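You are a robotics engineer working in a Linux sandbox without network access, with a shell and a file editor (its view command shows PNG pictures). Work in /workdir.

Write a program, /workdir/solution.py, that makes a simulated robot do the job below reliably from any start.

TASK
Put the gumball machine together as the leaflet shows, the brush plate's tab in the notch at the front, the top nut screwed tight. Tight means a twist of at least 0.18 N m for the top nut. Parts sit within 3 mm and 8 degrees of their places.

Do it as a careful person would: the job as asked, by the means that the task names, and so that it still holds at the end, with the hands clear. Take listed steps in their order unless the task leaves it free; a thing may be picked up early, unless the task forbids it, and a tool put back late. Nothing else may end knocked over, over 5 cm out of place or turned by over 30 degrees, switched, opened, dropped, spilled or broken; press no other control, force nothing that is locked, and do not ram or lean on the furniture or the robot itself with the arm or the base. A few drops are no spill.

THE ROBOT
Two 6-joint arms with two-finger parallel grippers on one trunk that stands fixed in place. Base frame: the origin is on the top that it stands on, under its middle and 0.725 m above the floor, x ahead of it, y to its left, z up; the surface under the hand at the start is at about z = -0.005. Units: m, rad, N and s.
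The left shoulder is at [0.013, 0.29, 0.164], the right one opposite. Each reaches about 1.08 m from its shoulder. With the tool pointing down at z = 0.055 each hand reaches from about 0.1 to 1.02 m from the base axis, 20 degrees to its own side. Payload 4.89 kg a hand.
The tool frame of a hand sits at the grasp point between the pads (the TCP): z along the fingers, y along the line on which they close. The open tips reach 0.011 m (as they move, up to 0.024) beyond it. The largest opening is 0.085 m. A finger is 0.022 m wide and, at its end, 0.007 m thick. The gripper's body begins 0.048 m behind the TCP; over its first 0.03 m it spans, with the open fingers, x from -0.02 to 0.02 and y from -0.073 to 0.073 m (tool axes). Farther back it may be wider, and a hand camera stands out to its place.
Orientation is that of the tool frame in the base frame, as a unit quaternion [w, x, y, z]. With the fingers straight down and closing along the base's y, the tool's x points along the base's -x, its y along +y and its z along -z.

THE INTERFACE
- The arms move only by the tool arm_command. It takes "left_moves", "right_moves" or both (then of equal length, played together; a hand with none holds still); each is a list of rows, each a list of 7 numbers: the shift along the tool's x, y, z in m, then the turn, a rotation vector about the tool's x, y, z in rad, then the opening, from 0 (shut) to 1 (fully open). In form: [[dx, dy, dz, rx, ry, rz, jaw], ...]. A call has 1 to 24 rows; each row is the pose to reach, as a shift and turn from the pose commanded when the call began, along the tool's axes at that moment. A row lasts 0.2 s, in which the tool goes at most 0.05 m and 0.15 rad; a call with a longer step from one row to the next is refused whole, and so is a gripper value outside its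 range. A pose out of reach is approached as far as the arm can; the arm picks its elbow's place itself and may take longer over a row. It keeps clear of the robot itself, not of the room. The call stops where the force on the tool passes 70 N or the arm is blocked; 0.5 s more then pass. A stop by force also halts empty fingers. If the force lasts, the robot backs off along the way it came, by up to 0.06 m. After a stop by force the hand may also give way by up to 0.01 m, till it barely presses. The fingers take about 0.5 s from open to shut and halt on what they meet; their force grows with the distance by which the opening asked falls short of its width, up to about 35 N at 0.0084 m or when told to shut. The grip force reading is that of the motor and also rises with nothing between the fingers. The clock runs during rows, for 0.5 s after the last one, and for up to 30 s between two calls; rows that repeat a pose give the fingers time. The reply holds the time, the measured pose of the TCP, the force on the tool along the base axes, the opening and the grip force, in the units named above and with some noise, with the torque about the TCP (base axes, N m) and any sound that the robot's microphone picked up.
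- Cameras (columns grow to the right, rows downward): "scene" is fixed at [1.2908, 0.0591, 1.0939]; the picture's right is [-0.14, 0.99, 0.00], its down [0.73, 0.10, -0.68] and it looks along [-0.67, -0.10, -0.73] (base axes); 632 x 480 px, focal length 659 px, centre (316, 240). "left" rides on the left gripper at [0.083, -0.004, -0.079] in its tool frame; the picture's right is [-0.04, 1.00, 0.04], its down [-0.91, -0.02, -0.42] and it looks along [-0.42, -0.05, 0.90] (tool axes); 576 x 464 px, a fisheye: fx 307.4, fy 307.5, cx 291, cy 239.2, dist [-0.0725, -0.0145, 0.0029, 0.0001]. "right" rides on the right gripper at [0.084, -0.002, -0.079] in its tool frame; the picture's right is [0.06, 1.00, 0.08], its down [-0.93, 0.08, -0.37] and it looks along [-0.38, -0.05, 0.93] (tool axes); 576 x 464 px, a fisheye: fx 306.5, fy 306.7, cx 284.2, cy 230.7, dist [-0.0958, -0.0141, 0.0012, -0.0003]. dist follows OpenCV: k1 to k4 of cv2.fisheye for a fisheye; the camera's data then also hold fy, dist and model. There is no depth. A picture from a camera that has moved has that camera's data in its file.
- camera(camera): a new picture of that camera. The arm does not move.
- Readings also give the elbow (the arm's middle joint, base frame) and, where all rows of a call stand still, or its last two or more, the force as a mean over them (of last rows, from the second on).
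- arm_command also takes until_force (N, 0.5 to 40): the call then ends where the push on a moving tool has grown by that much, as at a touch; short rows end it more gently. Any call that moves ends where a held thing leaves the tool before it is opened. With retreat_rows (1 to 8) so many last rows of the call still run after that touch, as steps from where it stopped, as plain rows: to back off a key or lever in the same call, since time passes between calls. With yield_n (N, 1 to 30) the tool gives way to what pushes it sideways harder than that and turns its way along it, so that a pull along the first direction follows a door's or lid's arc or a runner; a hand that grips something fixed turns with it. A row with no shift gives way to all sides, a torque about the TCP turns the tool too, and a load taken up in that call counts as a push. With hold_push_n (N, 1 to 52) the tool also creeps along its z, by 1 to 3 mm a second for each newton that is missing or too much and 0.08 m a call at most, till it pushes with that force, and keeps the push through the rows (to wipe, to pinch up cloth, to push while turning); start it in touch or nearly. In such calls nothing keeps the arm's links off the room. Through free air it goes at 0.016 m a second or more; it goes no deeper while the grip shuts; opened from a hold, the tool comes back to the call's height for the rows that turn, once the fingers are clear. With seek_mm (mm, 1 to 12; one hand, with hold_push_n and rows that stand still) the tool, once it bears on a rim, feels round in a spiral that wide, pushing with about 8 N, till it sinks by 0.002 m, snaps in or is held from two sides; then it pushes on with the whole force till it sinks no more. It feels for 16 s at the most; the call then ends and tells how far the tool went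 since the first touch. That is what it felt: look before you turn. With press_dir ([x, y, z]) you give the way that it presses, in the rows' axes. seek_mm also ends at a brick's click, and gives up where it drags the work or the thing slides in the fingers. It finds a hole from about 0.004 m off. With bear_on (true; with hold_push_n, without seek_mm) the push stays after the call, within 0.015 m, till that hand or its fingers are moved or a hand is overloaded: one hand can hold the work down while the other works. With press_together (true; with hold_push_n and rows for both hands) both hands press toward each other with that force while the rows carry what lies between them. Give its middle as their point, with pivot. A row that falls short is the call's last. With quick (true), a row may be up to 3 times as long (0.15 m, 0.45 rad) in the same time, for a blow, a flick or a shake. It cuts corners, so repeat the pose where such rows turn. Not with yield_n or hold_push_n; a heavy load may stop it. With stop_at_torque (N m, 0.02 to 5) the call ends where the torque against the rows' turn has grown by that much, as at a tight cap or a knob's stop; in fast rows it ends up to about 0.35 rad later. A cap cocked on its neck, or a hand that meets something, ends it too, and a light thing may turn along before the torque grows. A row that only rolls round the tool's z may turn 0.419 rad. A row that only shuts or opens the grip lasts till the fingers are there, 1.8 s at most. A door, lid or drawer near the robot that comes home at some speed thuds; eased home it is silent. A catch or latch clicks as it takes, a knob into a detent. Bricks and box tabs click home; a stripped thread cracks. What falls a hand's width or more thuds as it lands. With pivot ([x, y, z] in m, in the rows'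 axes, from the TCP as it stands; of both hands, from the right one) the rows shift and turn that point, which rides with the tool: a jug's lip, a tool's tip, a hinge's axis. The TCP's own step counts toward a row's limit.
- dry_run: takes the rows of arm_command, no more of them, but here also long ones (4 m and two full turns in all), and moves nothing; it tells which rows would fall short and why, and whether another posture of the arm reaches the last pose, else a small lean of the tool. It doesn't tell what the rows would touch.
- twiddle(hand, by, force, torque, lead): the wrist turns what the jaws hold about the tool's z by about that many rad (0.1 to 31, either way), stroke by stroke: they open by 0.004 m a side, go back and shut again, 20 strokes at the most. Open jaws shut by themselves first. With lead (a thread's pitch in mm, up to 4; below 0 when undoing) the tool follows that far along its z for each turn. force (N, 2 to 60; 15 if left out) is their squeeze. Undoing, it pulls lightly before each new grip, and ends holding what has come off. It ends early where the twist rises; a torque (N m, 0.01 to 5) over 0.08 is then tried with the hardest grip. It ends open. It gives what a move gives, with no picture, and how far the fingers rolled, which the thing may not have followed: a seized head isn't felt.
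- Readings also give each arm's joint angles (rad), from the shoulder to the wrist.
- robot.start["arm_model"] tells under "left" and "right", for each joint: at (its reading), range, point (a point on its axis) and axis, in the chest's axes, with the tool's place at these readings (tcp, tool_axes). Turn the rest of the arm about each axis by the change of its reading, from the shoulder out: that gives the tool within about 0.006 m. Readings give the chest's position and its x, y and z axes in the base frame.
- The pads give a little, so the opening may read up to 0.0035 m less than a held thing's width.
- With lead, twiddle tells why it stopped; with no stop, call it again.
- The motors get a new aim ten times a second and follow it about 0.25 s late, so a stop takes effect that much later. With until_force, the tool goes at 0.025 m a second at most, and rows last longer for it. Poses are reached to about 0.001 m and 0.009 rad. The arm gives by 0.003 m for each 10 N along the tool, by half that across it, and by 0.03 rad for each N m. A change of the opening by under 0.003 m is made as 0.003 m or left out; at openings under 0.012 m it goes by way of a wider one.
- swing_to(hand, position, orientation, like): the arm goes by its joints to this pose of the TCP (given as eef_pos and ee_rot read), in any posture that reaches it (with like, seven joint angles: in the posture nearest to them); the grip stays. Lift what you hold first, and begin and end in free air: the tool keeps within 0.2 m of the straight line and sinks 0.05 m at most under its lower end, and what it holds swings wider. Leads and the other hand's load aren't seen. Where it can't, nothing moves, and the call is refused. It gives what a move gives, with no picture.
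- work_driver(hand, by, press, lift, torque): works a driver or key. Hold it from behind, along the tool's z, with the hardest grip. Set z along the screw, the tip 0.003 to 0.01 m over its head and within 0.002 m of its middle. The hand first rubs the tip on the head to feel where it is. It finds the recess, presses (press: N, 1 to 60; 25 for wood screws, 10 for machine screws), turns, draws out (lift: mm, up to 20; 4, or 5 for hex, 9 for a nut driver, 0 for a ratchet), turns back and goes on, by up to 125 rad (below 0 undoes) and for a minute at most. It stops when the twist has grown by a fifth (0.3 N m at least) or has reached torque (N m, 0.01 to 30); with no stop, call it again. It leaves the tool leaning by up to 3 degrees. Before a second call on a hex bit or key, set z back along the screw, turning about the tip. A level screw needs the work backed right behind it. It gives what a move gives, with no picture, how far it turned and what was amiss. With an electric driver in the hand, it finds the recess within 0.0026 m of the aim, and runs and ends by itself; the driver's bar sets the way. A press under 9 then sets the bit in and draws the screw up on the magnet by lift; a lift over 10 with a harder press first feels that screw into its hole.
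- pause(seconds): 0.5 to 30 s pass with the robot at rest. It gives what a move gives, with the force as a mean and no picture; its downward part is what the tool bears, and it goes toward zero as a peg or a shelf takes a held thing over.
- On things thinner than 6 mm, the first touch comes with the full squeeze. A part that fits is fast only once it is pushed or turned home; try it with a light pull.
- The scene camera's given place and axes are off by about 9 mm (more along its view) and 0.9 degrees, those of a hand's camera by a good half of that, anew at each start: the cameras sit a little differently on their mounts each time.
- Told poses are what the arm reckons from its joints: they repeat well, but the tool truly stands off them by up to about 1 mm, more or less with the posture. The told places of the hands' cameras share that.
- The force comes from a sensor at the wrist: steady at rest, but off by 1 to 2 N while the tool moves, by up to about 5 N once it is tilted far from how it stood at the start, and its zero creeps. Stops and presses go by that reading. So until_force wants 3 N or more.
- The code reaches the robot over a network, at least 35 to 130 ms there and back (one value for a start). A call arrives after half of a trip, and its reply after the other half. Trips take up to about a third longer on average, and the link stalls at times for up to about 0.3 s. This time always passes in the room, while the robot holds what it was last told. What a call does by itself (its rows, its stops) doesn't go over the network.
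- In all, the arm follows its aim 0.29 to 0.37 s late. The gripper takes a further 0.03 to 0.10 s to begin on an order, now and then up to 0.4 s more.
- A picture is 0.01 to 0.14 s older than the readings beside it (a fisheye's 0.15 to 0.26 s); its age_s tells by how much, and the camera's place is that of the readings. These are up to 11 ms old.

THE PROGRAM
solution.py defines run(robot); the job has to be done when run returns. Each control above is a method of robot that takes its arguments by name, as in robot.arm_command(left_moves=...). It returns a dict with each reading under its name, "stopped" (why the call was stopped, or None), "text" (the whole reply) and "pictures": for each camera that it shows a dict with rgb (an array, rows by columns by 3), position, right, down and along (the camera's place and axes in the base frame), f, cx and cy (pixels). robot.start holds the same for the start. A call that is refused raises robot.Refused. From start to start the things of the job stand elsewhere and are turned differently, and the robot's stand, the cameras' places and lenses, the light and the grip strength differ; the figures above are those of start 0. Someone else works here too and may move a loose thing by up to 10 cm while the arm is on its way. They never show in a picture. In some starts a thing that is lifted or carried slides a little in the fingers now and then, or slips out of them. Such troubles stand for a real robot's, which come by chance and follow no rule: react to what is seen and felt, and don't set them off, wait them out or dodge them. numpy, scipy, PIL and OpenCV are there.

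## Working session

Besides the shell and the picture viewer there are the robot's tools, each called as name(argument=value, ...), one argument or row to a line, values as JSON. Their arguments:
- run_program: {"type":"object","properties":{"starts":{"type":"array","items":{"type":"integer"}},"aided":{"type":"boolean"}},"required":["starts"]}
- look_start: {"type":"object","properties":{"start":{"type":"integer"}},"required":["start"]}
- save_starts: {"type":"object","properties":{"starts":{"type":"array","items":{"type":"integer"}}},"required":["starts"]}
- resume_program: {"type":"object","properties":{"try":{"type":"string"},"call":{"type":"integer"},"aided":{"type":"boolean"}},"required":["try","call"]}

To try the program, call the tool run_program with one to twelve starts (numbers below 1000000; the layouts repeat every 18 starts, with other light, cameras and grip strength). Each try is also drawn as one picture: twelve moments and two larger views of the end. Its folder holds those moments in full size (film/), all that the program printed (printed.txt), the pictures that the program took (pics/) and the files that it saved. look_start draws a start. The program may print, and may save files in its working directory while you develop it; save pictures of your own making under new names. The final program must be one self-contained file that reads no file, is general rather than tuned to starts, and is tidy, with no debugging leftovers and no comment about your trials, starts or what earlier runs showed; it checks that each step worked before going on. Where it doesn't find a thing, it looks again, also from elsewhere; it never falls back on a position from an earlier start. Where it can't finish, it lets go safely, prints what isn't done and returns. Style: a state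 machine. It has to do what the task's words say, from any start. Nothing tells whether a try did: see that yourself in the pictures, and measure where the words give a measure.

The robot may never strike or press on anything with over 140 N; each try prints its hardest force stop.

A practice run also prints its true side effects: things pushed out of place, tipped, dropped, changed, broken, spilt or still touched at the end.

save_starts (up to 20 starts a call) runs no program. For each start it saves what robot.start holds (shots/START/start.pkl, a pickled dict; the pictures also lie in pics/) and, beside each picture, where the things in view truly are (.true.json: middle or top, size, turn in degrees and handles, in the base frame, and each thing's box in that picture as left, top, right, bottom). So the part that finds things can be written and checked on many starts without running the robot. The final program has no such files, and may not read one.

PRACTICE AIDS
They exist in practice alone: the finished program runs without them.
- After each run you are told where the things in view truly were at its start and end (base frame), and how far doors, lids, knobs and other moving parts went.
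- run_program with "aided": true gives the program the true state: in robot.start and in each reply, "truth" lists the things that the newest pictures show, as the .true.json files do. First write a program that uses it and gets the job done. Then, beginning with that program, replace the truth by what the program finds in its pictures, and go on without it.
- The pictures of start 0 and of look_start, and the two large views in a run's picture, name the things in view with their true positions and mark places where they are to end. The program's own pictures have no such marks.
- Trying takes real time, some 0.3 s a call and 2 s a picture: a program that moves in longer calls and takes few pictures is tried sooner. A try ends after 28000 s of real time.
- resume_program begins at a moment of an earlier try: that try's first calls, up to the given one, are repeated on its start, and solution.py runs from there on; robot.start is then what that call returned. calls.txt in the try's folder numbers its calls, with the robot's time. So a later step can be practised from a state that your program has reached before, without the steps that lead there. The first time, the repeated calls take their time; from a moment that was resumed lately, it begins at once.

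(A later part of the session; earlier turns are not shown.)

```bash
cd /workdir && cat src/i_job.py | head -420
```

```text
# ---------------------------------------------------------------------------------------------
# The job
# ---------------------------------------------------------------------------------------------

class State(Enum):
    SURVEY = auto()     # find the base, the parts and the leaflets
    CHOOSE = auto()     # choose a hand and a grip for the next part
    APPROACH = auto()   # go over the part and look at it again
    GRASP = auto()
    STAND_UP = auto()   # turn a part upright that had fallen over
    SET_DOWN = auto()   # put it on the table, to take it anew
    CARRY = auto()      # bring it over the rod
    AIM = auto()        # look at the machine and at the part in the hand
    LOWER = auto()      # feel the way down to its seat
    RELEASE = auto()
    PRESS = auto()      # push the gasket home
    SCREW = auto()      # start the nut on its thread
    TIGHTEN = auto()
    INSPECT = auto()    # see that the part sits in its place
    NEXT = auto()       # go on to the next part
    RETRY = auto()      # lift the part off the machine, to aim anew
    RECOVER = auto()    # get the hand free after a step that failed
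    SEEK = auto()       # find a part that was lost
    FINISH = auto()
    DONE = auto()


TOUCH = 4               # N; a touch that the force sensor tells from its noise
MOST_SETBACKS = 10      # for each part
THREAD_PITCH = 1.0      # mm


def twist_reached(stopped, asked):
    """The torque that a twiddle came to, by why it stopped."""
    told = re.search(r"at about ([0-9.]+) N m", stopped)
    return float(told[1]) if told else asked * ("torque asked" in stopped)


class Job:
    """Each state is the method of that name; it returns the next state, or raises Trouble."""

    def __init__(self, robot):
        self.bench = Bench(robot)
        self.state, self.setbacks = State.SURVEY, 0
        self.grip, self.failed = None, []   # the grip in use; those that came to nothing on this part
        self.spot = None                    # where the part is to be set down; None: it goes on the machine
        self.way_back = None                # the spot and the yaw at which it was taken off the table
        self.lost_at = None
        self.felt_seat = False              # whether the hand has felt the part reach its seat
        self.fit_error = np.eye(4)          # of a free fit to the part in the hand

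    def run(self):
        while self.state is not State.DONE:
            self.state = self.act()

    def act(self):
        try:
            return getattr(self, self.state.name.lower())()
        except (Trouble, ArithmeticError, LookupError, ValueError, cv2.error) as trouble:
            print(f"{self.state.name}: {trouble}")
            self.setbacks += 3 if self.state is State.SEEK else 1
            if self.setbacks > MOST_SETBACKS + 2 or self.grip is None:
                return State.FINISH
            self.failed.append(self.grip)
            return State.RETRY if self.state in (State.LOWER, State.SCREW) and self.setbacks % 2 else State.RECOVER

    @property
    def step(self):
        return STEPS[len(self.bench.built)]

    @property
    def part(self):
        return self.step.part

    @property
    def hand(self):
        return self.grip.hand

    @property
    def base(self):
        return self.bench.things[BASE]

    def look(self):
        return self.bench.look(self.hand, close=True)

    def metres(self, size):
        return size * self.bench.scale * MM

    def height(self):
        """Where the held part's foot is on the machine."""
        return (self.hand.carried().position[2] - self.base.position[2]) / self.metres(1)

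    def over_part(self, height):
        grip, middle = self.grip, self.bench.things[self.part].middle
        foot = middle + self.metres(grip.step.part.middle_height) * tool_axes(grip.pick_yaw, grip.tip)[:, 2]
        return grip.stance(foot + height * grip.way_out, grip.pick_yaw, self.bench.scale, grip.tip)

    def holding_at(self, height):
        """The tool's pose that holds the part upright over its goal, with its foot at this height."""
        goal, held = self.base.pose if self.spot is None else self.spot, self.hand.load.pose
        tool = frame(axes=tool_axes(self.grip.place_yaw, self.grip.lean))
        tool = turned(tool, tilt_of(tool @ held) * unit(np.cross((tool @ held)[:3, 2], UP)), np.zeros(3))
        if self.part.period:
            likenesses = 360 / self.part.period
            tool = turned(tool, wrap(likenesses * (yaw_of(goal) - yaw_of(tool @ held))) / likenesses * UP, np.zeros(3))
        return shifted(tool, goal[:3, 3] + self.metres(height) * UP - (tool @ held)[:3, 3])

    def rise(self, **options):
        """Go straight up: off the table, or off the machine till all is over its rod; whether it was stopped."""
        hand = self.hand
        lowest = hand.carried().position if hand.load else apply(hand.pose(), (-PAD_HALF_WIDTH, 0, PAD_TIP))
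        at_machine = length((lowest - self.base.position)[:2]) < 0.08
        way = self.bench.table + (self.metres(OVER_ROD) if at_machine else LOW if hand.load else 0.15) - lowest[2]
        return way > 0.002 and hand.move(shifted(hand.pose(), way * UP), rest=1, **options)

    # The part in the hand

    def free_fit(self, thing, view, pinch):
        """The held part, fitted with all the freedom that it has between the pads."""
        ahead, across, along = self.hand.pose()[:3, :3].T
        turns = [0.05 * across, 0.02 * np.cross(across, UP), 0.1 * bool(self.part.period) * UP]
        for reach in (0.005, 0):
            thing = thing.fitted([view], may_move([0.005 * ahead, 0.0001 * across, 0.005 * along], turns), reach, pinch)
        return thing

    def pinch(self):
        """The point at which the pads hold the part."""
        aside = self.grip.side * self.metres(self.step.aside) * self.hand.pose()[:3, 1]
        return self.hand.carried().point(self.step.low + 5) + aside

    def best_turned(self, thing, view):
        spins = np.arange(-21, 22, 3) * DEG if self.part.period else [0]
        guesses = [replace(thing, pose=thing.pose @ upright((0, 0, 0), spin)) for spin in spins]
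        return guesses[np.argmax([guess.evidence(view) for guess in guesses] - 0.3 * np.abs(spins))]

    def check_hold(self):
        """See whether the part has slid in the fingers; the view that was taken for it."""
        hand, view, pinch = self.hand, self.look(), self.pinch()
        was, across = hand.carried(), hand.pose()[:3, 1]
        guesses = [replace(was, pose=shifted(turned(was.pose, sag * DEG * across, pinch), -slide * UP))
                   for slide in (0, 0.005, 0.011) for sag in (0, -8, 8)]
        slid = max((self.free_fit(self.best_turned(guess, view), view, pinch) for guess in guesses),
                   key=lambda thing: thing.agreement - 0.5 * tilt_of(inverse(was.pose) @ thing.pose))
        # One view tells the depth poorly, and the tilt of a flat part too: these change only on clear evidence.
        turns = [0.01 * bool(self.part.period) * UP]
        if self.part in (SLEEVE, GLOBE):
            turns = [0.01 * across, 0.01 * np.cross(across, UP)]
        freedom = may_move([0.0003 * across, 0.001 * np.cross(across, UP)], turns)
        thing, rolled = (guess.fitted([view], freedom, 0.001, pinch) for guess in (was, self.best_turned(was, view)))
        if rolled.evidence(view) > thing.evidence(view) + 0.06:
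            thing = rolled
        if slid.agreement > max(0.45, thing.agreement + 0.2):
            thing = replace(slid, pose=slid.pose @ self.fit_error).fitted([view], freedom, 0.001, pinch)
        elif thing.agreement < (0.2 if self.part is GLOBE else 0.35):
            raise Trouble(f"the {self.part.name} does not show in the fingers")
        hand.load = replace(thing, pose=inverse(hand.pose()) @ thing.pose)
        return view

    # From the table to the machine

    def survey(self):
        self.bench.survey()
        return State.CHOOSE

    def choose(self):
        plan = plan_righting if self.bench.things[self.part].part.tip else plan_carry
        self.grip, self.spot = plan(self.bench, self.step, self.failed)
        self.bench.handled.add(self.part)
        self.felt_seat = False
        return State.APPROACH

    def approach(self):
        bench, hand, part = self.bench, self.hand, self.part
        goal = self.base.point(OVER_ROD) if self.spot is None else self.spot[:3, 3]
        bench.make_way(hand, [self.over_part(HOVER), self.over_part(0),
                              self.grip.stance(goal, self.grip.place_yaw, bench.scale)])
        hand.opening = MAX_OPENING
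        if bench.on_machine(bench.things[part].position):
            bench.travel(hand, self.over_part((self.base.point(OVER_ROD) - bench.things[part].position)[2]))
            return State.GRASP
        for height in (HOVER, 0.035):
            bench.travel(hand, self.over_part(height), [part])
            view, was = self.look(), bench.things[part]
            thing = was.fitted([view], on_the_level(was.part), 0.007)
            vague = was.part in (LYING_GLOBE, LYING_NUT)        # one view can't better what two have told of these
            if thing.agreement < (0.3 if vague else 0.45) or length(thing.middle - was.middle) > 0.008:
                print(f"the {part.name} is not where it was")
                bench.track_down(part, [view], np.append(was.middle[:2], bench.table))
                return State.CHOOSE
            if vague:
                break
            bench.things[part] = thing
            if bench.space(hand, [part]).clearance(self.over_part(0.035)) < 0.003:
                break
        return State.GRASP

    def grasp(self):
        bench, hand, part, width = self.bench, self.hand, self.part, self.metres(self.step.width)
        skew = 0.006 * bool(self.grip.step.part.tip)
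        hand.grip(width + skew + 0.016)
        goal = hand.arm.pose(self.over_part(0))
        hand.move(shifted(goal, 0.025 * self.grip.way_out))
        if hand.feel(goal[:3, 3] - hand.pose()[:3, 3], TOUCH):
            if length((hand.pose() - goal)[:3, 3]) > 0.003:
                raise Trouble(f"the fingers met something on their way to the {part.name}")
            hand.move(shifted(hand.pose(), 0.002 * self.grip.way_out))
        if not -0.0035 < hand.grip(0) - width < skew + 0.003 or hand.shut():
            raise Trouble(f"the fingers did not close on the {part.name}")
        thing = bench.things.pop(part)
        hand.load = replace(thing, pose=inverse(hand.pose()) @ thing.pose)
        if thing.part.tip:
            return State.STAND_UP
        view = self.look()
        thing = thing.fitted([view], on_the_level(part), 0.005)
        hand.load = replace(thing, pose=inverse(hand.pose()) @ thing.pose)
        self.fit_error = inverse(self.free_fit(thing, view, self.pinch()).pose) @ thing.pose
        if not bench.on_machine(thing.position):
            self.way_back = thing.pose, self.grip.pick_yaw
        hand.move(shifted(hand.pose(), 0.015 * UP), 0.04)
        self.rise()
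        taken = hand.carried()
        self.check_hold()
        if length(hand.carried().middle - taken.middle) > 0.005:
            raise Trouble(f"the {part.name} has slid in the fingers")
        return State.CARRY if self.spot is None else State.SET_DOWN

    def stand_up(self):
        hand, grip = self.hand, self.grip
        turn, middle = -grip.tip * hand.pose()[:3, 1], hand.carried().middle
        grip.tip, self.way_back = 0.0, (self.spot, grip.place_yaw)
        foot = middle - self.metres(grip.step.part.middle_height) * UP
        hand.load = Thing(grip.step.part, inverse(turned(hand.pose(), turn, middle)) @ frame(foot), self.bench.scale)
        hand.move(shifted(hand.pose(), (self.bench.table + LOW - foot[2]) * UP), 0.05)
        poses = [turned(hand.pose(), share * turn, hand.carried().middle) for share in np.linspace(0, 1, 24)]
        if turn.any() and self.bench.space(hand).clearance([*map(hand.arm.stance_of, poses)]).min() > 0.003:
            hand.play(poses)
        return State.SET_DOWN

    def let_go(self):
        self.hand.load = None
        self.hand.move(shifted(self.hand.pose(), 0.0005 * UP))
        self.hand.grip(self.metres(self.step.width) + 0.012)

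    def set_down(self):
        self.bench.carry(self.hand, self.holding_at(LOW / self.metres(1)), 0)
        with contextlib.suppress(Trouble):
            self.check_hold()
        self.hand.move(self.holding_at(30), rest=1)
        if not self.hand.feel(-self.metres(55) * UP, TOUCH):
            raise Trouble(f"the {self.part.name} met no table")
        thing = self.hand.carried()
        self.lost_at = np.append(thing.position[:2], self.bench.table)
        self.bench.things[self.part] = replace(thing, pose=upright(self.lost_at, yaw_of(thing.pose)))
        self.let_go()
        self.rise()
        return State.SEEK if self.setbacks else State.CHOOSE

    def carry(self):
        self.bench.carry(self.hand, self.holding_at(OVER_ROD), self.metres(BASE.radius + self.part.radius + 30))
        return State.AIM

    # Onto the machine

    def seated(self, step):
        """A step's part as it is to sit on the machine."""
        looks = replace(GASKET, column=(COLLAR_RADIUS, COLLAR_TOP - step.seat)) if step.part is GASKET else step.part
        return Thing(looks, shifted(self.base.pose, self.metres(step.seat) * UP), self.bench.scale)

    def past_load(self, view):
        return view.without(self.hand.carried().solids()) if self.hand.load else view

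    def look_past(self, view, guide):
        """Two views of the guide past the held part, with the hand turned as it is for this view."""
        bench, hand, above = self.bench, self.hand, self.hand.pose()
        shifts = np.concatenate([reach * heading(all_round(18)) for reach in (0.03, 0.06, 0.09, 0.12)])
        stances = np.array([hand.arm.stance_of(shifted(above, shift)) for shift in shifts])
        room = bench.space(hand).clearance(np.linspace(hand.stance(), stances, 6))
        view = self.past_load(view)
        sight = [replace(guide, pose=shifted(guide.pose, -shift)).outline(view)[3] for shift in shifts]
        sight = np.where(room.min(0) > min(0.004, room[0, 0] - 0.001), sight, 0)
        worth = np.outer(sight, sight) * np.clip(length(shifts - shifts[:, None]), 0.01, 0.15)
        views = []
        for chosen in np.unravel_index(np.argmax(worth), worth.shape) if worth.any() else ():
            hand.follow([hand.stance(), stances[chosen]])
            views.append(self.past_load(self.look()))
        return views

    def guide(self):
        """What shows best where the machine stands."""
        return self.seated(STEPS[PARTS.index(LID)]) if LID in self.bench.built else self.base

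    def follow_machine(self, views):
        """Take the machine's place from these views; whether they allow that it is there."""
        guide = self.guide()
        seen = guide.fitted(views, on_the_level(guide.part, 0.001), 0.006)
        if seen.agreement < 0.4:
            return not seen.seen
        self.base.pose = seen.pose @ inverse(guide.pose) @ self.base.pose
        self.base.pose[2, 3] = self.bench.table
        return True

    def aim(self):
        view = self.check_hold()
        self.rise()
        if not self.follow_machine(self.look_past(view, self.guide())):
            raise Trouble("the machine is not where it was")
        self.hand.move(self.holding_at(OVER_ROD), rest=1)
        self.check_hold()
        return State.LOWER

    def taps(self):
        """Poses just above the place where the part has met something, from which it may go past that."""
        pose, axis = shifted(self.hand.pose(), 0.002 * UP), self.hand.carried().position
        return ([turned(pose, turn * DEG * UP, axis) for turn in ((0, 2, -2, 4, -4) if self.part is PLATE else [0])]
                + [shifted(pose, 0.0008 * ring * out) for ring in (1, 2, 3) for out in heading(all_round(5 * ring))])

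    def lower(self):
        hand, step = self.hand, self.step
        while self.height() > step.entry + 9:
            if hand.move(self.holding_at(max(self.height() - 100, step.entry + 6)), 0.025, until_force=6):
                raise Trouble(f"the {self.part.name} met something above its guide")
        self.check_hold()
        line = self.holding_at(step.entry + 4)
        hand.move(line, rest=1)
        deepest, last_touch, taps = np.inf, np.inf, []
        for _ in range(90):
            stroke = self.metres(np.clip(self.height() - step.stop + 6, 6, 45))
            touched = hand.feel((line - hand.pose())[:3, 3] * (1, 1, 0) - stroke * UP, step.push)
            height = self.height()
            if height < step.seat - 4.5:
                raise Trouble(f"the {self.part.name} met nothing at its seat")
            if not touched:
                continue
            went_on = height < deepest - 2
            if height < step.stop + (5 if self.part is NUT and went_on and taps else 2.3):
                self.felt_seat = height < last_touch - 2.5
                return State.SCREW if self.part is NUT else State.RELEASE
            if went_on:
                deepest, taps = height, self.taps()
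            if len(taps) <= 25 and height < step.stop + step.slack:
                return State.RELEASE
            if not taps:
                break
            line, last_touch = taps.pop(0), height
            hand.move(line, rest=1)
        raise Trouble(f"the {self.part.name} does not go down to its seat")

    def release(self):
        self.let_go()
        self.rise()
        return State.PRESS if self.part is GASKET else State.INSPECT

    def press(self):
        """Walk the gasket down the collar with the shut fingers, on two opposite sides by turns, till it is flat."""
        hand, stances = plan_press(self.bench)
        self.grip.hand, poses, tops = hand, [hand.arm.pose(stance) for stance in stances], [OVER_COLLAR, 98]
        hand.grip(0)
        self.bench.make_way(hand, [raised(stances[0], 0.16), *stances[::5]])
        self.bench.travel(hand, raised(stances[0], 0.16))
        hand.move(poses[0], rest=1)
        for force in np.minimum(np.arange(14, 50, 3), 32).tolist():
            hand.feel(self.metres(tops[-1] - force / 1.7 - OVER_COLLAR) * UP, force)
            tops.append(OVER_COLLAR + (hand.pose()[2, 3] - poses[0][2, 3]) / self.metres(1))
            hand.move(poses[0])
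            self.felt_seat = max(tops[-6:]) + np.ptp(tops[-6:]) / 2 < self.step.seat + 13
            if self.felt_seat:
                break
            hand.play(poses + poses[-1:])
            poses.reverse()
        self.rise()
        return State.INSPECT

    def screw(self):
        hand, axis, stroke = self.hand, self.hand.carried().position, 2.5
        for angle in (max(stroke - 2.9 - hand.stance()[TURN], 0.3), -stroke):
            hand.play([turned(hand.pose(), share * angle * UP, axis) for share in np.linspace(0.05, 1, 20)],
                      hold_push_n=4)
        before = self.height()
        hand.feel(0.006 * UP, 7)
        if self.height() > before + 1.5:
            raise Trouble("the top nut did not catch its thread")
        self.let_go()
        return State.TIGHTEN

    def tighten(self):
        hand, rolled, tight = self.hand, 0.0, 0
        if length((hand.pose()[:3, 3] - self.base.position)[:2]) > 0.005 or abs(hand.stance()[LEAN]) > 0.1:
            above = self.grip.stance(self.base.point(OVER_ROD + 15), self.grip.place_yaw, self.bench.scale)
            self.bench.make_way(hand, [above])
            self.bench.travel(hand, above)
        for torque in (0.28, 0.28, 0.28, 0.28, 0.25, 0.22, 0.22):
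            foot = max(self.step.stop - THREAD_PITCH * rolled / (2 * np.pi), self.step.seat)
            yaw = azimuth(hand.pose()[:3, 1]) - np.pi / 2
            hand.move(frame(self.base.point(foot + 7) + PAD_TIP * UP, tool_axes(yaw, 0)))
            reply = self.bench.link.call("twiddle", hand=hand.side, by=15, torque=torque, lead=THREAD_PITCH)
            hand.opening = float(hand.read("width"))
            rolled += reply["fingers rolled"]
            tight = tight + 1 if twist_reached(reply["stopped"] or "", torque) > 0.21 else 0
            if tight == 2:
                hand.move(shifted(hand.pose(), 0.04 * UP))
                return State.INSPECT
        raise Trouble("the top nut does not come tight")

    def find_on_machine(self, views):
        """The part as it lies on its seat, or has stuck above that."""
        seated, step = self.seated(self.step), self.step
        heights = np.arange(0, {GASKET: 25, GLOBE: 18}.get(self.part, 12), 3.5)
        yaws = {WHEEL: range(0, 120, 6), PLATE: range(-20, 21, 5)}.get(self.part, [0])
        guesses = [replace(seated, pose=seated.pose @ upright(self.metres(height) * UP, yaw * DEG))
                   for height in heights for yaw in yaws]
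        turns = 0.05 * np.diag([self.part not in (GLOBE, NUT)] * 2 + [bool(self.part.period)])
        freedom = may_move(0.005 * np.eye(3), turns)
        fits = [thing.fitted(views, freedom, 0.01 if step.aside else 0.003).fitted(views, freedom, 0)
                for thing in (seated, likeliest(guesses, views, 0.002))]
        return max(fits, key=lambda thing: thing.agreement)

    def sits(self, thing):
        """Whether a part was seen to be in its place, with no side of it standing proud."""
```

```bash
cd /workdir && sed -n 420,500p src/i_job.py; cat src/h_grips.py
```

```text
        """Whether a part was seen to be in its place, with no side of it standing proud."""
        seated, likenesses = self.seated(self.step), 360 / (self.part.period or 1)
        offset, error = thing.middle - seated.middle, inverse(seated.pose) @ thing.pose
        proud = offset[2] + self.metres(self.part.radius) * tilt_of(error)
        return (thing.agreement > 0.35 and length(offset[:2]) < 0.006 and proud < (0.009 if self.felt_seat else 0.0055)
                and abs(wrap(likenesses * yaw_of(error))) < likenesses * 7 * DEG)

    def inspect(self):
        self.hand.grip(MAX_OPENING)
        views = [self.look()]
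        views += self.look_past(views[0], self.seated(self.step))
        self.follow_machine([view.without(self.seated(self.step).solids()) for view in views])
        if not self.sits(self.find_on_machine(views)):
            raise Trouble(f"the {self.part.name} does not show in its place")
        return State.NEXT

    def next(self):
        self.bench.things.pop(self.part, None)
        self.bench.built.append(self.part)
        self.setbacks, self.failed = 0, []
        return State.CHOOSE if len(self.bench.built) < len(STEPS) else State.FINISH

    # When a step has failed

    def retry(self):
        if not self.hand.load or self.hand.shut() or self.rise(until_force=10):
            return State.RECOVER
        return State.AIM

    def recover(self):
        hand = self.hand
        if hand.load and not hand.shut() and not self.rise(until_force=10):
            self.spot, yaw = self.way_back
            self.grip = replace(self.grip, place_yaw=yaw)
            return State.SET_DOWN
        last_seen = hand.carried() if hand.load else self.bench.things.get(self.part, self.base)
        self.lost_at = np.append(last_seen.middle[:2], self.bench.table)
        if hand.opening < MAX_OPENING:
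            self.let_go()
            hand.move(shifted(hand.pose(), 0.03 * self.grip.way_out))
            self.rise()
            hand.grip(MAX_OPENING)
        return State.SEEK

    def seek(self):
        if self.setbacks > MOST_SETBACKS:
            return State.FINISH
        bench, part = self.bench, self.part
        views = bench.check_base(self.step.seat + part.middle_height)
        if not bench.find(part, views) and length(self.lost_at - self.base.position) < 0.2:
            thing = self.find_on_machine(views)
            if thing.agreement > 0.45:
                offset = apply(inverse(self.base.sized), thing.position) / MM
                if part in (GASKET, NUT) and length(offset[:2]) < 4 and offset[2] < self.step.stop + 1.5:
                    bench.things.pop(part, None)
                    return State.PRESS if part is GASKET else State.TIGHTEN
                bench.things[part] = thing
                return State.NEXT if self.sits(thing) else State.CHOOSE
        bench.track_down(part, views, self.lost_at)
        return State.CHOOSE

    def finish(self):
        for hand in self.bench.hands:
            with contextlib.suppress(Trouble):
                if hand.load:
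                    hand.feel((self.bench.table - 0.005 - hand.carried().position[2]) * UP, TOUCH)
                    self.let_go()
                    self.rise()
                self.bench.draw_in(hand)
        missing = [part.name for part in PARTS if part not in self.bench.built]
        print("not fitted: " + ", ".join(missing) if missing else "the gumball machine is put together")
        return State.DONE


def run(robot):
    Job(robot).run()


# ---------------------------------------------------------------------------------------------
# How each part is held, and where it goes (mm at scale 1)
# ---------------------------------------------------------------------------------------------

@dataclass
class Step:
    part: Part
    holds: tuple        # each a lean of the hand (degrees) and how far the pads' lower corner passes the axis
    width: float        # of what the pads close on
    aside: float        # of the grip from the part's axis: rings are taken by their wall
    low: float          # height of the pads' lower corner on the part
    entry: float        # height on the machine at which the part's foot meets its guide
    stop: float         # height down to which the hand can bring it
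    seat: float         # height at which it ends
    push: float = 4     # N, with which it is slid down its guide
    slack: float = 0    # so far above its stop it is safe in its guide, and may be let go
    depth: float = 0    # how far the pads may pass its axis (of a ring, its wall) when it lies on its side


FROM_ABOVE = (0, -11)
TABLE_HOLDS = ((15, -8), FROM_ABOVE, (27, -5), (36, -2), (48, 0))
RIGHTING_LEANS = (45, -45, 52, -38, 58, -32)
ROD_TOP, OVER_ROD, COLLAR_RADIUS, COLLAR_TOP, OVER_COLLAR = 227, 252, 45.1, 93.5, 107
STEPS = [
    Step(WHEEL, ((56, 6), (50, 0)), 14, 0, 12.3, ROD_TOP, 70.3, 70.3, push=7, slack=12),
    Step(PLATE, ((56, 5), (50, 0)), 24, 0, 5.5, ROD_TOP, 82, 82, slack=5),
    Step(SLEEVE, ((31, -3), (45, 6)), 14.3, 0, 54, ROD_TOP, 98, 98, push=7, slack=14, depth=6.5),
    Step(GASKET, ((56, 2), (42, 0), (34, -2)), 8.2, 50.3, 2, COLLAR_TOP, 91, 70.5),
    Step(GLOBE, ((42, -1), FROM_ABOVE), 4, 48.3, 102.5, COLLAR_TOP, 77.7, 77.7, slack=11, depth=15.5),
    Step(LID, ((50, 4), (35, -1), FROM_ABOVE), 23.8, 0, 20, ROD_TOP, 186, 186, push=7, slack=5),
    Step(NUT, (FROM_ABOVE,), 24, 0, 4, ROD_TOP, 222, 216.7, depth=10.5)]


@dataclass
class Grip:
    """A way to carry a step's part.

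    side tells on which side of a ring's axis the hand is; tip is how far the part leans where it is picked up.
    """
    hand: Hand
    step: Step
    hold: tuple
    side: int
    pick_yaw: float = 0.0
    place_yaw: float = 0.0
    tip: float = 0.0
    room: float = 0.0

    @property
    def lean(self):
        return self.hold[0] * DEG

    @property
    def way_out(self):
        return unit(0.7 * UP - tool_axes(self.pick_yaw, self.tip)[:, 2]) if self.step.aside else UP

    def stance(self, foot, yaw, scale, tip=0.0):
        """The stances that hold the part with its foot there; foot, yaw and tip broadcast."""
        sense, step = -1 if self.lean < 0 else 1, self.step
        corner = (-sense * PAD_HALF_WIDTH, -self.side * step.aside * scale * MM, pad_tip(step.width * scale * MM))
        place = foot + tool_axes(yaw, tip) @ (sense * self.hold[1] * MM, 0, -step.low * scale * MM)
        return self.hand.arm.stance(place - tool_axes(yaw, self.lean + tip) @ corner, yaw, self.lean + tip)

    def clearance(self, bench, close_to, stances):
        space = bench.space(self.hand, close_to, other=False)
        space.in_tool = self.hand.shape(self.step.width * MM + 0.014)
        return space.clearance(stances).min(0)


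def room_at(bench, grip, foot, yaws):
    """For each yaw, the least clearance of a grip at a place of the part's foot and over it; and those stances."""
    close_to, above = [grip.step.part], foot + HOVER * UP
    if bench.on_machine(foot):
        close_to, above = close_to + [BASE], bench.things[BASE].point(OVER_ROD + 15)
    stances = grip.stance(np.array([foot, above])[:, None], yaws, bench.scale)
    return grip.clearance(bench, close_to, stances), stances


def awkwardness(part, yaws):
    """What speaks against a grip from these sides of a part.

    A part on its side is best taken across its axis. Between its hub's twelve flats the brush plate rolls in
    the fingers, and in line with the hand its straight edges are hidden.
    """
    if part.tip % 180:
        skew = np.abs(np.sin(yaws))
        return np.where(skew * part.height < 41, 2 * skew, np.inf)
    return (part is PLATE) * (np.abs(np.sin(6 * yaws)) + 0.9 * (np.abs(np.cos(yaws) + 0.1) > 0.85))


def best_grip(bench, step, source, spot=None, failed=()):
    """The best grip with which one hand takes the part from a pose to its seat, or to a spot on the table."""
    target = shifted(bench.things[BASE].pose, step.stop * bench.scale * MM * UP) if spot is None else spot
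    holds = step.holds if spot is None or bench.on_machine(source[:3, 3]) else TABLE_HOLDS
    yaws, turns = yaw_of(source) + all_round(48), all_round(48)
    if step.part.period:
        turns = yaw_of(target) - yaw_of(source) + np.arange(0, 360, step.part.period) * DEG
    best, best_worth = None, -np.inf
    for hand, hold, side in itertools.product(bench.hands, holds, (1, -1) if step.aside else (0,)):
        grip = Grip(hand, step, hold, side)
        pick_room, picks = room_at(bench, grip, source[:3, 3], yaws)
        place_room, places = room_at(bench, grip, target[:3, 3], yaws + turns[0])
        ends = (np.arange(48)[:, None] + np.rint((turns - turns[0]) / (yaws[1] - yaws[0])).astype(int)) % 48
        room = np.minimum(pick_room[:, None], place_room[ends])
        pick_turn, place_turn = picks[0, :, TURN, None], places[0, ends, TURN]
        worth = (np.minimum(room, 0.035) + 4 * np.minimum(room, 0.01) + 0.1 * np.minimum(place_room[ends], 0.06)
                 - (0.012 if spot is None else 0.001) * holds.index(hold)
                 - 0.001 * (3 * np.abs(pick_turn - place_turn) + 0.5 * pick_turn ** 2 + place_turn ** 2)
                 - 0.025 * awkwardness(step.part, all_round(48)[:, None])
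                 - 0.03 * np.maximum(1 - hand.arm.joints(places[1])[0][ends, 2], 0) - 1.0 * (room < 0.001)
                 - 0.015 * sum(np.exp(-4 * wrap(yaws[:, None] - old.pick_yaw) ** 2)
                               + np.exp(-4 * wrap(yaws[:, None] + turns - old.place_yaw) ** 2)
                               for old in failed if old.hand is hand))
        pick, turn = np.unravel_index(np.argmax(worth), worth.shape)
        if room[pick, turn] >= 0.001 and worth[pick, turn] > best_worth:
            best = replace(grip, pick_yaw=yaws[pick], place_yaw=yaws[pick] + turns[turn], room=room[pick, turn])
            best_worth = worth[pick, turn]
    return best


def plan_carry(bench, step, failed):
    """A grip unlike those that failed, and the spot where the part is first set down for a better grip (or None)."""
    source = bench.things[step.part].pose
    direct = None if bench.on_machine(source[:3, 3]) else best_grip(bench, step, source, failed=failed)
    plans = [(direct.room + 0.003, direct, None)] if direct else []
    if not direct or direct.room < 0.007:
        in_place = best_grip(bench, step, source, source)
        turns = {0: [0], 120: [0, 40, -40], 360: [0, 70, -70, 140, -140]}[step.part.period] if in_place else []
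        for place, turn in itertools.product(itertools.islice(bench.free_spots(step.part), 24), turns):
            spot = upright(place, yaw_of(source) + turn * DEG)
            second = best_grip(bench, step, spot)
            better = second and second.room > (0.01 if direct else 0.001)
            first = better and best_grip(bench, step, source, spot, failed)
            if first:
                plans.append((min(first.room, second.room - 0.006), first, spot))
                if plans[-1][0] > min(0.01, in_place.room - 0.002):
                    break
    if not plans:
        raise Trouble(f"no hand can take the {step.part.name} to the machine")
    return max(plans, key=lambda plan: plan[0])[1:]


def righting_grip(bench, step, thing, spots, failed=()):
    """The best grip on a part that has fallen over, with the spot on which it can stand that part up; or None.

    Either neck of the globe may come up. A nut that stands on its head is turned onto any side first.
    """
    half, plans = step.part.middle_height * bench.scale * MM, []
    tops = {LYING_GLOBE: np.outer((1, -1), thing.pose[:3, 2]),
            UPTURNED_NUT: heading(all_round(12))}.get(thing.part, [thing.pose[:3, 2]])
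    for hand, lean, side in itertools.product(bench.hands, RIGHTING_LEANS, (1, -1) if step.aside else (0,)):
        grip = Grip(hand, step, (lean, step.depth - 2 * PAD_HALF_WIDTH / MM * np.cos(lean * DEG)), side)
        places = grip.stance(spots[:, None], all_round(24), bench.scale)
        place_room = grip.clearance(bench, [step.part], [places, raised(places, HOVER)])
        for top in tops:
            yaw, tip = azimuth(-np.sign(lean) * top), -np.sign(lean) * np.arccos(top[2])
            grip = replace(grip, pick_yaw=yaw, tip=tip)
            ways = np.array([0 * UP, LOW * UP, HOVER * grip.way_out])
            picks = grip.stance(thing.middle - half * top + ways, yaw, bench.scale, tip)
            room = np.minimum(grip.clearance(bench, [step.part], picks), place_room)
            worth = (np.minimum(room, 0.025) + 4 * np.minimum(room, 0.005) + 0.2 * np.minimum(place_room, 0.04)
                     - 0.0005 * np.arange(len(spots))[:, None] - 0.001 * RIGHTING_LEANS.index(lean)
                     - 0.001 * (abs(picks[0, TURN]) + 4 * np.abs(places[..., TURN] - picks[0, TURN])) - 1.0 * (room < 0)
                     - sum(0.015 + 0.004 * ((old.hold, old.side) == (grip.hold, side))
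                           for old in failed if old.hand is hand and old.tip))
            spot, turn = np.unravel_index(np.argmax(worth), worth.shape)
            if room[spot, turn] > 0 and -48 < lean + tip / DEG < 60:
                plans.append((worth[spot, turn], replace(grip, place_yaw=all_round(24)[turn], room=room[spot, turn]),
                              upright(spots[spot])))
    return max(plans, key=lambda plan: plan[0])[1:] if plans else None


def plan_righting(bench, step, failed):
    """A grip that stands a fallen part up, or first takes it as it lies to where there is room; and the spot."""
    thing = bench.things[step.part]
    source = upright((*thing.middle[:2], bench.table), azimuth(thing.pose[:3, 2]))
    spots = np.array([*itertools.islice(bench.free_spots(step.part), 24), source[:3, 3]])
    plans = [righting_grip(bench, step, thing, spots, failed)]
    lift = replace(step, part=thing.part, low=1.5)
    if not step.aside and not (plans[0] and plans[0][0].room > 0.005) and best_grip(bench, lift, source, source):
        for place, turn in itertools.product(spots, (0, 60, -60, 120, -120, 180)):
            yaw = yaw_of(source) + turn * DEG
            second = righting_grip(bench, step, resting(thing.part, place, yaw, bench.scale), place[None])
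            first = second and second[0].room > 0.008 and best_grip(bench, lift, source, upright(place, yaw), failed)
            if first:
                plans.append((first, upright(place, yaw)))
                break
    if not any(plans):
        raise Trouble(f"no hand can stand the {step.part.name} up")
    return max(filter(None, plans), key=lambda plan: plan[0].room)


def plan_press(bench):
    """A hand, and the stances that take its shut fingers half way round the collar, just above it."""
    base, lean, way = bench.things[BASE], -14 * DEG, np.linspace(-1, 1, 24)
    sides, plans = all_round(24)[:, None] + way * np.pi / 2, []
    for hand, skew in itertools.product(bench.hands, np.array([0, 20, 40]) * DEG):
        yaws, gaps = sides - skew * way, 0.0025 + 0.007 * np.abs(np.sin(skew * way))[:, None]
        tips = base.point(OVER_COLLAR) - (COLLAR_RADIUS * bench.scale * MM + gaps) * heading(sides)
        arcs = hand.arm.stance(tips - tool_axes(yaws, lean) @ (-PAD_HALF_WIDTH, 0, PAD_TIP), yaws, lean)
        space = bench.space(hand, [BASE], other=False)
        space.in_tool = hand.shape(0)
        room = space.clearance([raised(arcs, rise) for rise in (-0.033, 0.16)]).min((0, 2))
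        plans += [(min(room[at], 0.025) - 0.01 * skew - 0.004 * length((arc[0] - hand.stance()) * STANCE_METRES),
                   hand, arc) for at in np.flatnonzero(room > 0) for arc in (arcs[at], arcs[at, ::-1])]
    if not plans:
        raise Trouble("no room to press the gasket")
    return max(plans, key=lambda plan: plan[0])[1:]
```

```bash
cd /workdir && cat src/g_bench.py; sed -n 125,225p src/e_parts.py
```

```text
# ---------------------------------------------------------------------------------------------
# The bench: what stands where, and how the arms get about
# ---------------------------------------------------------------------------------------------

PARTS = (WHEEL, PLATE, SLEEVE, GASKET, GLOBE, LID, NUT)
HIGH_WRIST, HOVER, LOW = 0.66, 0.1, 0.04
WORK_RADIUS, TALLEST = 0.53, 0.28       # farther from the base, things so tall may stand unseen


class Bench:
    """things holds the base and the parts on the table; built lists those on the machine.

    Parts that were handled may have fallen over.
    """

    def __init__(self, robot):
        self.link = Link(robot)
        self.hands = [Hand(self.link, side) for side in ("left", "right")]
        self.scale, self.table = 1.06, -0.005
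        self.things, self.handled, self.built, self.leaflets, self.overview = {}, set(), [], [], []

    def other(self, hand):
        return self.hands[hand is self.hands[0]]

    def view(self, hand, picture, close=False):
        """With close, the view is of what is at the fingers: the arms can only be behind that."""
        balls = np.concatenate([hand.balls()[:2 + len(ARM_BALLS)], self.other(hand).balls(), MAST_BALLS])
        fingers = [apply(hand.pose(), corners) for corners in finger_solids(hand.read("width"))]
        return View(picture, hand.lens, balls[:0 if close else None], fingers)

    def look(self, hand, close=False):
        return self.view(hand, self.link.call("camera", camera=hand.side)["pictures"][hand.side], close)

    # Moving

    def space(self, hand, close_to=(), other=True):
        """The room for a hand that is to come close to some parts; without other, that arm can make way."""
        posts = [(*thing.post(), part in close_to or thing.part in close_to)
                 for part, thing in self.things.items() if part is not BASE]
        if BASE in self.things:
            base = self.things[BASE]
            posts += [(*base.position[:2], radius * self.scale * MM, base.point(height)[2], BASE in close_to)
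                      for radius, height in [(80, 70), (48, 98), (8, 232)] + [(67, 200)] * (GLOBE in self.built)]
        return Space(hand.arm, hand.stance()[SWING], hand.shape(), hand.load_shape(), self.table, posts,
                     [leaflet.planes() for leaflet in self.leaflets], self.other(hand).balls()[:None if other else 3])

    def travel(self, hand, stance, close_to=()):
        path = self.space(hand, close_to).path(hand.stance(), stance)
        if path is None:
            raise Trouble(f"no free way for the {hand.side} arm")
        hand.follow(path)

    def carry(self, hand, goal, keep_off):
        """Take the load to a tool pose: low over the table where there is room, and up only that far from it."""
        ends = hand.stance(), hand.arm.stance_of(goal)
        first, last = (np.array([*apply(hand.arm.pose(end), hand.load.position), end[SWING] + end[TURN], end[LEAN]])
                       for end in ends)
        keep_off = min(keep_off, length((first - last)[:2]))
        passable = self.space(hand, other=False).checker(*ends, 0.012)
        for height, aside, share, lean in itertools.product(
                (LOW, 0.07, 0.11, 0.16), (0, 0.6, -0.6, 1.2, -1.2), (1, 0.5, 0), (90 * DEG, 49 * DEG)):
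            beside = (last[:3] + keep_off * heading(azimuth(first - last) + aside))[:2]
            level, yaw, lean = self.table + height, first[3] + share * (last - first)[3], min(lean, last[4])
            route = np.array([first, (*first[:2], level, first[3], lean), (*beside, level, yaw, lean),
                              (*beside, last[2], yaw, lean), last])
            route = route[[True, *(np.abs(np.diff(route[:-1], axis=0)).max(1) > 0.02), True]]
            stances = hand.stances_for(np.concatenate([np.linspace(*leg, 30) for leg in itertools.pairwise(route)]))
            if passable(stances):
                self.make_way(hand, stances[::-15][::-1])
                if self.space(hand).checker(*ends, 0.012)(stances):
                    return hand.follow(route, hand.stances_for)
        self.make_way(hand, ends[1:])
        self.travel(hand, ends[1])

    def make_way(self, hand, stances):
        """Put the other arm where it leaves this hand room for these stances and the ways between them."""
        idle = self.other(hand)
        route = np.concatenate([np.linspace(*leg, 6) for leg in itertools.pairwise([hand.stance(), *stances])])
        centres, radii = hand.arm.balls(route, hand.shape())
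        parked = np.array([idle.stance()] + [(swing, reach, HIGH_WRIST, idle.stance()[TURN], 0)
                                             for swing in np.arange(-2.6, 2.61, 0.13) for reach in (0.2, 0.4)])
        idle_centres, idle_radii = idle.arm.balls(parked, idle.shape())
        room = np.min(ball_gaps(idle_centres, centres.reshape(-1, 3), np.tile(radii, len(route))) - idle_radii, 1)
        space = self.space(idle)
        turning = np.linspace(parked * [0, 1, 1, 1, 1] + parked[0] * [1, 0, 0, 0, 0], parked, 12)[2:]
        free = self.space(idle, other=False).clearance(turning).min(0) > 0.02
        worth = np.minimum(room, 0.12) - 0.03 * np.abs(parked[:, SWING] - parked[0, SWING]) - 1.0 * ~free
        for best in np.argsort(-worth)[:3]:
            if worth[best] < min(room[0], 0.12) + 0.005:
                return
            path = space.path(parked[0], parked[best])
            if path:
                return idle.follow(path)

    def room_to_unknown(self, hand, stances):
        """How far the hand keeps from whatever stands outside of the work area."""
        centres, radii = hand.arm.balls(stances, hand.shape())
        room = centres[..., 2] - self.table - TALLEST
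        if BASE in self.things:
            room = np.maximum(room, WORK_RADIUS - length((centres - self.things[BASE].position)[..., :2]))
        return (room - radii)[:, len(ARM_BALLS):].min(1)

    def look_at(self, point, distance, taken=()):
        """A view of a point from above, from as far as can be from the views that were taken."""
        yaws, leans, farther = map(np.ravel, np.meshgrid(all_round(24), np.array([0, 25, 45]) * DEG, (0, 0.09, 0.22)))
        axes, options = tool_axes(yaws, leans), []
        for hand in self.hands:
            eyes = point - (distance + farther[:, None]) * (axes @ hand.mount[:3, 2])
            stances = hand.arm.stance(eyes - axes @ hand.mount[:3, 3], yaws, leans)
            room = np.minimum(self.space(hand, other=False).clearance(stances), self.room_to_unknown(hand, stances))
            worth = 4 * np.minimum(room, 0.04) - 0.06 * length((stances - hand.stance()) * STANCE_METRES)
            worth += np.min([length(eyes - view.eye) for view in taken] or [0], 0) - 3.5 * farther
            options += [(worth[at], hand, stances[at]) for at in np.flatnonzero(room > 0.012)]
        for _, hand, stance in sorted(options, key=lambda option: -option[0])[:12:3]:
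            with contextlib.suppress(Trouble):
                self.make_way(hand, [stance])
                self.travel(hand, stance)
                return self.look(hand)
        raise Trouble("no place to look from")

    # Finding

    def look_round(self):
        """Raise both hands over all that may stand on the table, look about, and calibrate the cameras."""
        views = {hand: [self.view(hand, self.link.robot.start["pictures"][hand.side])] for hand in self.hands}
        for hand in self.hands:
            start, high = hand.stance(), hand.stance()
            high[HEIGHT] = HIGH_WRIST
            upward = np.linspace(start, high, 12)
            high[REACH] = np.clip(start[REACH], 0.3, 0.58) if start[REACH] > 0 else -0.22
            hand.follow([start, *upward[hand.arm.joints(upward)[1] > 0][-1:], high])
        for hand, own in views.items():
            stance = hand.stance()
            sense = 1 if stance[TURN] > 0 else -1
            for turn, lean in ((2.2, 40), (1.1, -5), (0, 45), (-1.1, -5), (-2.2, 40)):
                stance[[TURN, LEAN]] = sense * turn, lean * DEG
                with contextlib.suppress(Trouble):
                    self.travel(hand, stance)
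                    own.append(self.look(hand))
            self.draw_in(hand)
            calibrate_aim(own)
            calibrate_place(own, hand.mount, hand.read("width"))
            for view in own:
                view.clear = view.unblocked()
            calibrate_colour(own)
        return sum(views.values(), [])

    def draw_in(self, hand):
        """Bring the hand upright and near its shoulder; an arm that reaches backward comes round to the front."""
        stance = hand.stance()
        backward = stance[REACH] < 0
        stance[[REACH, HEIGHT, LEAN]] = (-0.2, 0.74, 0) if backward else (0.35, HIGH_WRIST, 0)
        self.travel(hand, stance)
        if backward:
            stance[REACH] = 0.2
            hand.swing_to(stance)

    def may_lie(self, part, place):
        """A part of this machine lies near its base (other nuts lie farther off), and not in another thing."""
        apart = {other: length((thing.position - place)[:2]) for other, thing in self.things.items()
                 if other is not part}
        return (apart.get(BASE, 0) < {NUT: 0.48, GLOBE: 1.2}.get(part, 0.65)
                and all(distance > other.radius * MM * (0.85 if other in (BASE, PLATE) else 1)
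                        for other, distance in apart.items()))

    def on_machine(self, point):
        return length((point - self.things[BASE].position)[:2]) < 0.06

    def find(self, part, views, loose=False, where=lambda place: True):
        """Search the views for a part on the table; whether it was found."""
        def allowed(place):
            return where(place) and self.may_lie(part, place)

        found = [search(views, looks, self.scale, self.table, allowed, loose)
                 for looks in [part] + (FALLEN.get(part, []) if part in self.handled else [])]
        if any(found):
            self.things[part] = max(filter(None, found), key=lambda thing: merit(thing, nearest_views(views, thing)))
        return any(found)

    def hunt(self, parts, views, middle, **limits):
        """Find these parts, looking from ever more places round the middle where they don't show."""
        spots = [middle + reach * out for reach, count in ((0, 1), (0.2, 5), (0.4, 9))
                 for out in heading(all_round(count))]

        def known(spot):
            points = spot + 0.07 * heading(all_round(12))
            return sum(np.mean(sample(view.clear * (view.paper < 0.5), view.pixels(points), cv2.INTER_NEAREST))
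                       / length(view.eye - spot) ** 2 for view in views)

        missing = [part for part in parts if not self.find(part, views, **limits)]
        while missing and spots:
            spots.sort(key=lambda spot: known(spot) + 15 * length(spot - middle))
            with contextlib.suppress(Trouble):
                views.append(self.look_at(spots.pop(0), 0.36 if {BASE, GLOBE}.isdisjoint(missing) else 0.46))
                missing = [part for part in missing if not self.find(part, views, **limits)]
        if missing:
            raise Trouble("not found: " + ", ".join(part.name for part in missing))

    def track_down(self, part, views, middle):
        """Find a part that has moved, and make sure of it in two new views."""
        tried = []
        while len(tried) < 7:
            self.hunt([part], views, middle, where=lambda place: all(length(place[:2] - old) > 0.02 for old in tried))
            tried.append(self.things[part].middle[:2])
            views = views + self.look_twice(self.things[part].middle, 0.2 + 1.5 * part.radius * MM)
            if self.find(part, views[-2:], where=lambda place: length(place[:2] - tried[-1]) < 0.06):
                return
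        raise Trouble(f"the {part.name} does not show clearly")

    def look_twice(self, point, distance):
        first = self.look_at(point, distance)
        return [first, self.look_at(point, distance, taken=[first])]

    def check_base(self, height):
        """Make sure of the base's place; two views of the machine, aimed at that height."""
        views = self.look_twice(self.things[BASE].point(height), 0.29)
        base = self.things[BASE].fitted(views, on_the_level(BASE), 0.012)
        if base.agreement < (0.25 if GLOBE in self.built else 0.4):
            return self.measure_base()
        self.things[BASE] = base
        return views

    def survey(self):
        views = self.look_round()
        self.leaflets = find_leaflets(views)
        plain = [self.things[part] for part in (BASE, WHEEL, LID, GASKET) if self.find(part, views, loose=True)]
        if plain:
            self.scale, self.table = np.median([(thing.scale, thing.position[2]) for thing in plain], 0)
        self.find(GLOBE, views)
        self.hunt([BASE], views, np.array([0.45, 0, self.table]))
        self.overview = views + self.measure_base(views)
        self.leaflets = [replace(leaflet, table=self.table) for leaflet in self.leaflets]
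        self.hunt([GLOBE, WHEEL, LID, GASKET, SLEEVE, PLATE, NUT], self.overview, self.things[BASE].position)

    def free_spots(self, part):
        """Places where the table is bare, those with much room and near the part first."""
        base, here = self.things[BASE].position, np.append(self.things[part].middle[:2], self.table)
        spots = np.concatenate([centre + reach * heading(all_round(1 + int(100 * reach)))
                                for centre, reaches in ((base, (0.19, 0.24, 0.29, 0.35)), (here, (0, 0.06, 0.12)))
                                for reach in reaches])
        room = np.min([length(spots - thing.position) - other.radius * self.scale * MM
                       for other, thing in self.things.items() if other is not part], 0) - part.radius * MM
        worth = np.minimum(room, 0.1) - 0.25 * length(spots - here)
        patch = np.concatenate([(part.radius + 35) * MM * share * heading(all_round(10)) for share in (0.2, 0.6, 1)])
        return (spots[at] for at in np.argsort(-worth) if room[at] > 0.04 and all(
            share_of(self.overview, point[None], lambda view: view.table) > 0.6 for point in spots[at] + patch))

    def measure_base(self, far_views=()):
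        """Take the base's size, height and front from close by; the views that were taken for it."""
        views = []
        while len(views) < 6:
            views.append(self.look_at(self.things[BASE].point(70), 0.34, taken=views))
            base = self.things[BASE].fitted(views, on_the_level(BASE, 0.001, 0.005), 0.006)
            if base.judged(views[-1:]).agreement < 0.4:
                views = views[-1:]
                self.hunt([BASE], views, base.position)
                far_views = []
                continue
            sides = [replace(base, pose=base.pose @ upright((0, 0, 0), turn)) for turn in all_round(4)]
            chrome = [np.mean([0.5] + [1 - red for view in [*views, *far_views] for red in face_colours(side, view)])
                      for side in sides]
            if len(views) >= 3 and np.diff(np.sort(chrome))[-1] > 0.25:
                self.things[BASE] = sides[np.argmax(chrome)]
                self.scale, self.table = base.scale, base.position[2]
                return views
        raise Trouble("the front of the base was not made out")


def face_colours(base, view):
    """Which points on the base's front are red in a view: on the coin plate, none are."""
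    points = at_height(polyline((62, -15), (62, 15)), 42) * MM
    facing = unit(apply(inverse(base.pose), view.eye) - points * base.scale)[:, 0] > 0.12
    pixels = view.pixels(apply(base.sized, points))
    return np.float32(sample(view.red, pixels, cv2.INTER_NEAREST))[
        facing & (sample(view.clear, pixels, cv2.INTER_NEAREST) > 0)]

    def support(self, normals):
        return MM * (self.middle * UP + self.radius * normals)


@dataclass(eq=False)
class Part:
    """A part's looks.

    mark is the round feature by which it is found; column (radius, top) hides the features behind it;
    it looks the same every period degrees (0: it is round); opaque lists prisms that can't be seen
    through; details are features that show only from close by. A part that has fallen over has looks
    of its own: its axis then leans by tip degrees, its middle is at the height lying, and its mark
    tells its place only within play.
    """
    name: str
    radius: float
    height: float
    features: list
    mark: object
    column: tuple = (0, 0)
    period: int = 0
    opaque: list = ()
    details: list = ()
    tip: float = 0.0
    lying: float = 0.0
    play: float = 0.0

    @property
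    def middle_height(self):
        return self.lying or self.height / 2

    def edges(self, eye):
        close = length(eye - self.height * MM * UP) < 0.21
        edges = joined([feature.edges(eye) for feature in [*self.features, *self.details * int(close)]])
        (radius, top), sight = np.array(self.column) * MM, eye - edges.points
        nearest = -np.sum(edges.points[:, :2] * sight[:, :2], -1) / (length(sight[:, :2]) ** 2 + 1e-12)
        share = np.minimum(nearest, (top - edges.points[:, 2]) / np.maximum(sight[:, 2], 1e-6))
        behind = (share > 0) & (length((edges.points + share[:, None] * sight)[:, :2]) < radius)
        return edges[~behind | (length(edges.points[:, :2]) < radius + 0.5 * MM)]


def drum(radius, bottom, top, shade, step):
    return Hull(np.concatenate([at_height(circle(radius), height) for height in (bottom, top)]), shade, step)


def marked(name, radius, height, features, **more):
    return Part(name, radius, height, features, features[0], **more)


WHEEL = marked("candy wheel", 41.3, 27.2, [
    Rim(circle(41.3), 11.3, WHITE), Rim(circle(-3.3), 27.2, BRIGHT),
    *(Rim(circle(-10.6) + 26.3 * out[:2], 11.3, WHITE) for out in heading(all_round(3)))], period=120,
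    opaque=[(circle(43)[::3], 0, 12)])
PLATE = Part("brush plate", 45.3, 16.9, [
    Rim(circle(-8.25), 16.9, BRIGHT), Rim(circle(12), 16.9, ANY),
    Rim(arc(41.2, -73, -8), 1.8, ANY), Rim(arc(41.2, 8, 73), 1.8, ANY),
    Rim(polyline((41.5, -4.5), (45.2, -4.5), (45.2, 4.5), (41.5, 4.5), step=1.5), 1.8, ANY),
    Rim(polyline((10.6, 39.8), (-2.5, 13.5), step=2), 1.8, ANY),
    Rim(polyline((-2.5, -13.5), (10.6, -39.8), step=2), 1.8, ANY)],
    Rim(circle(41.2), 1.8, NOT_GREEN), column=(12.2, 16.9), period=360,
    opaque=[(np.concatenate([arc(47, -78, 78)[::3], circle(14)[::3]]), 0, 4), (circle(13.5), 0, 17)])
SLEEVE = marked("rod sleeve", 14.3, 80, [
    Rim(circle(14.3), 3.4, YELLOW), Shaft(7.15, 15, 80, YELLOW), Rim(circle(7.15), 80, YELLOW),
    Rim(circle(-3.15), 80, BRIGHT)], column=(7.5, 80), opaque=[(circle(16), 0, 4), (circle(8.5), 0, 80)])
GASKET = marked("gasket", 54.4, 7.4, [Rim(circle(54.4), 6.6, BLUE), Rim(circle(-46.2), 6.6, BLUE)],
                opaque=[(np.concatenate([circle(56)[at:at + 7:3], circle(45)[at:at + 7:3]]), 0, 7.4)
                        for at in range(0, 72, 6)])
GLOBE = Part("globe", 67, 115, [Ball(63.9, 57.6, 84, DARK_LINE)], Ball(66.7, 57.6, 84, SHADOW),
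             details=[Rim(circle(-46.5), 115, NOT_GREEN), Rim(circle(49.8), 115, NOT_GREEN),
                      Rim(circle(47.5), 6.5, DARK_LINE)])
LID = marked("lid", 52.7, 31, [Rim(circle(52.7), 9, RED), Rim(circle(-3.2), 31, BRIGHT)],
             opaque=[(circle(54.5)[::3], 4, 10)])
NUT = Part("top nut", 12, 23.6, [Rim(circle(11.05), 23.5, ANY)], Rim(circle(11.05), 23.5, NOT_GREEN),
           opaque=[(circle(13), 0, 24)])
BODY = np.concatenate([at_height(circle(65.6, 3.8), 1), at_height(circle(65.6, 3.8), 8),
                       at_height(circle(58.3, 4.1), 68.3)])
BASE = Part("base", 82, 227, [Rim(circle(43.95), 93.3, PALE_LINE), Shaft(2.8, 150, 227, ANY),
                              Rim(circle(2.45), 226.5, ANY), Hull(BODY, RED)], Rim(circle(42.3), 93.3, RED), period=90)

LYING_GLOBE = Part("globe", 76, 115,
                   GLOBE.features + [Lip(circle(49.5), 57.6 + 57.1 * end, GLASS, end) for end in (1, -1)],
                   Ball(66.7, 66.7, 84, SHADOW), period=180, tip=90, lying=66.7)
LYING_SLEEVE = Part("rod sleeve", 43, 80, [drum(7.15, 3.4, 80, YELLOW, 4), drum(14.3, 0, 3.4, YELLOW, 2)],
                    Ball(7.15, 10.8, 14, YELLOW), period=360, tip=95.3, lying=10.8, play=33)
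LYING_NUT = Part("top nut", 17, 23.6, [Gleam(11.5, 11, 23.6, NOT_GREEN, 1.2), Gleam(7.4, 11, 0, NOT_GREEN, 0.75)],
                 Ball(10, 12, 20, NOT_GREEN), period=360, tip=90, lying=12)
UPTURNED_NUT = Part("top nut", 12, 23.6, [Rim(circle(7.4), 0, ANY), Rim(circle(-3), 0, BRIGHT)],
                    Rim(circle(11.3), 12.6, NOT_GREEN), tip=180, lying=11.8)
UPTURNED_WHEEL = Part("candy wheel", 41.3, 27.2, [drum(41.3, 0, 11.3, WHITE, 4), Rim(circle(-3.3), 0, BRIGHT)],
                      Rim(circle(40), 23, WHITE), period=360, tip=155, lying=15.3, play=8)
FALLEN = {WHEEL: [UPTURNED_WHEEL], SLEEVE: [LYING_SLEEVE], GLOBE: [LYING_GLOBE], NUT: [LYING_NUT, UPTURNED_NUT]}


def may_move(shifts=(), turns=(), growth=0.0):
    """The freedom of a fit, from vectors along which the thing may shift and about which it may turn."""
    return np.array([(*shift, 0, 0, 0, 0) for shift in shifts] + [(0, 0, 0, *turn, 0) for turn in turns]
                    + [(0, 0, 0, 0, 0, 0, growth)])


def on_the_level(part, rise=0.0, growth=0.0):
```

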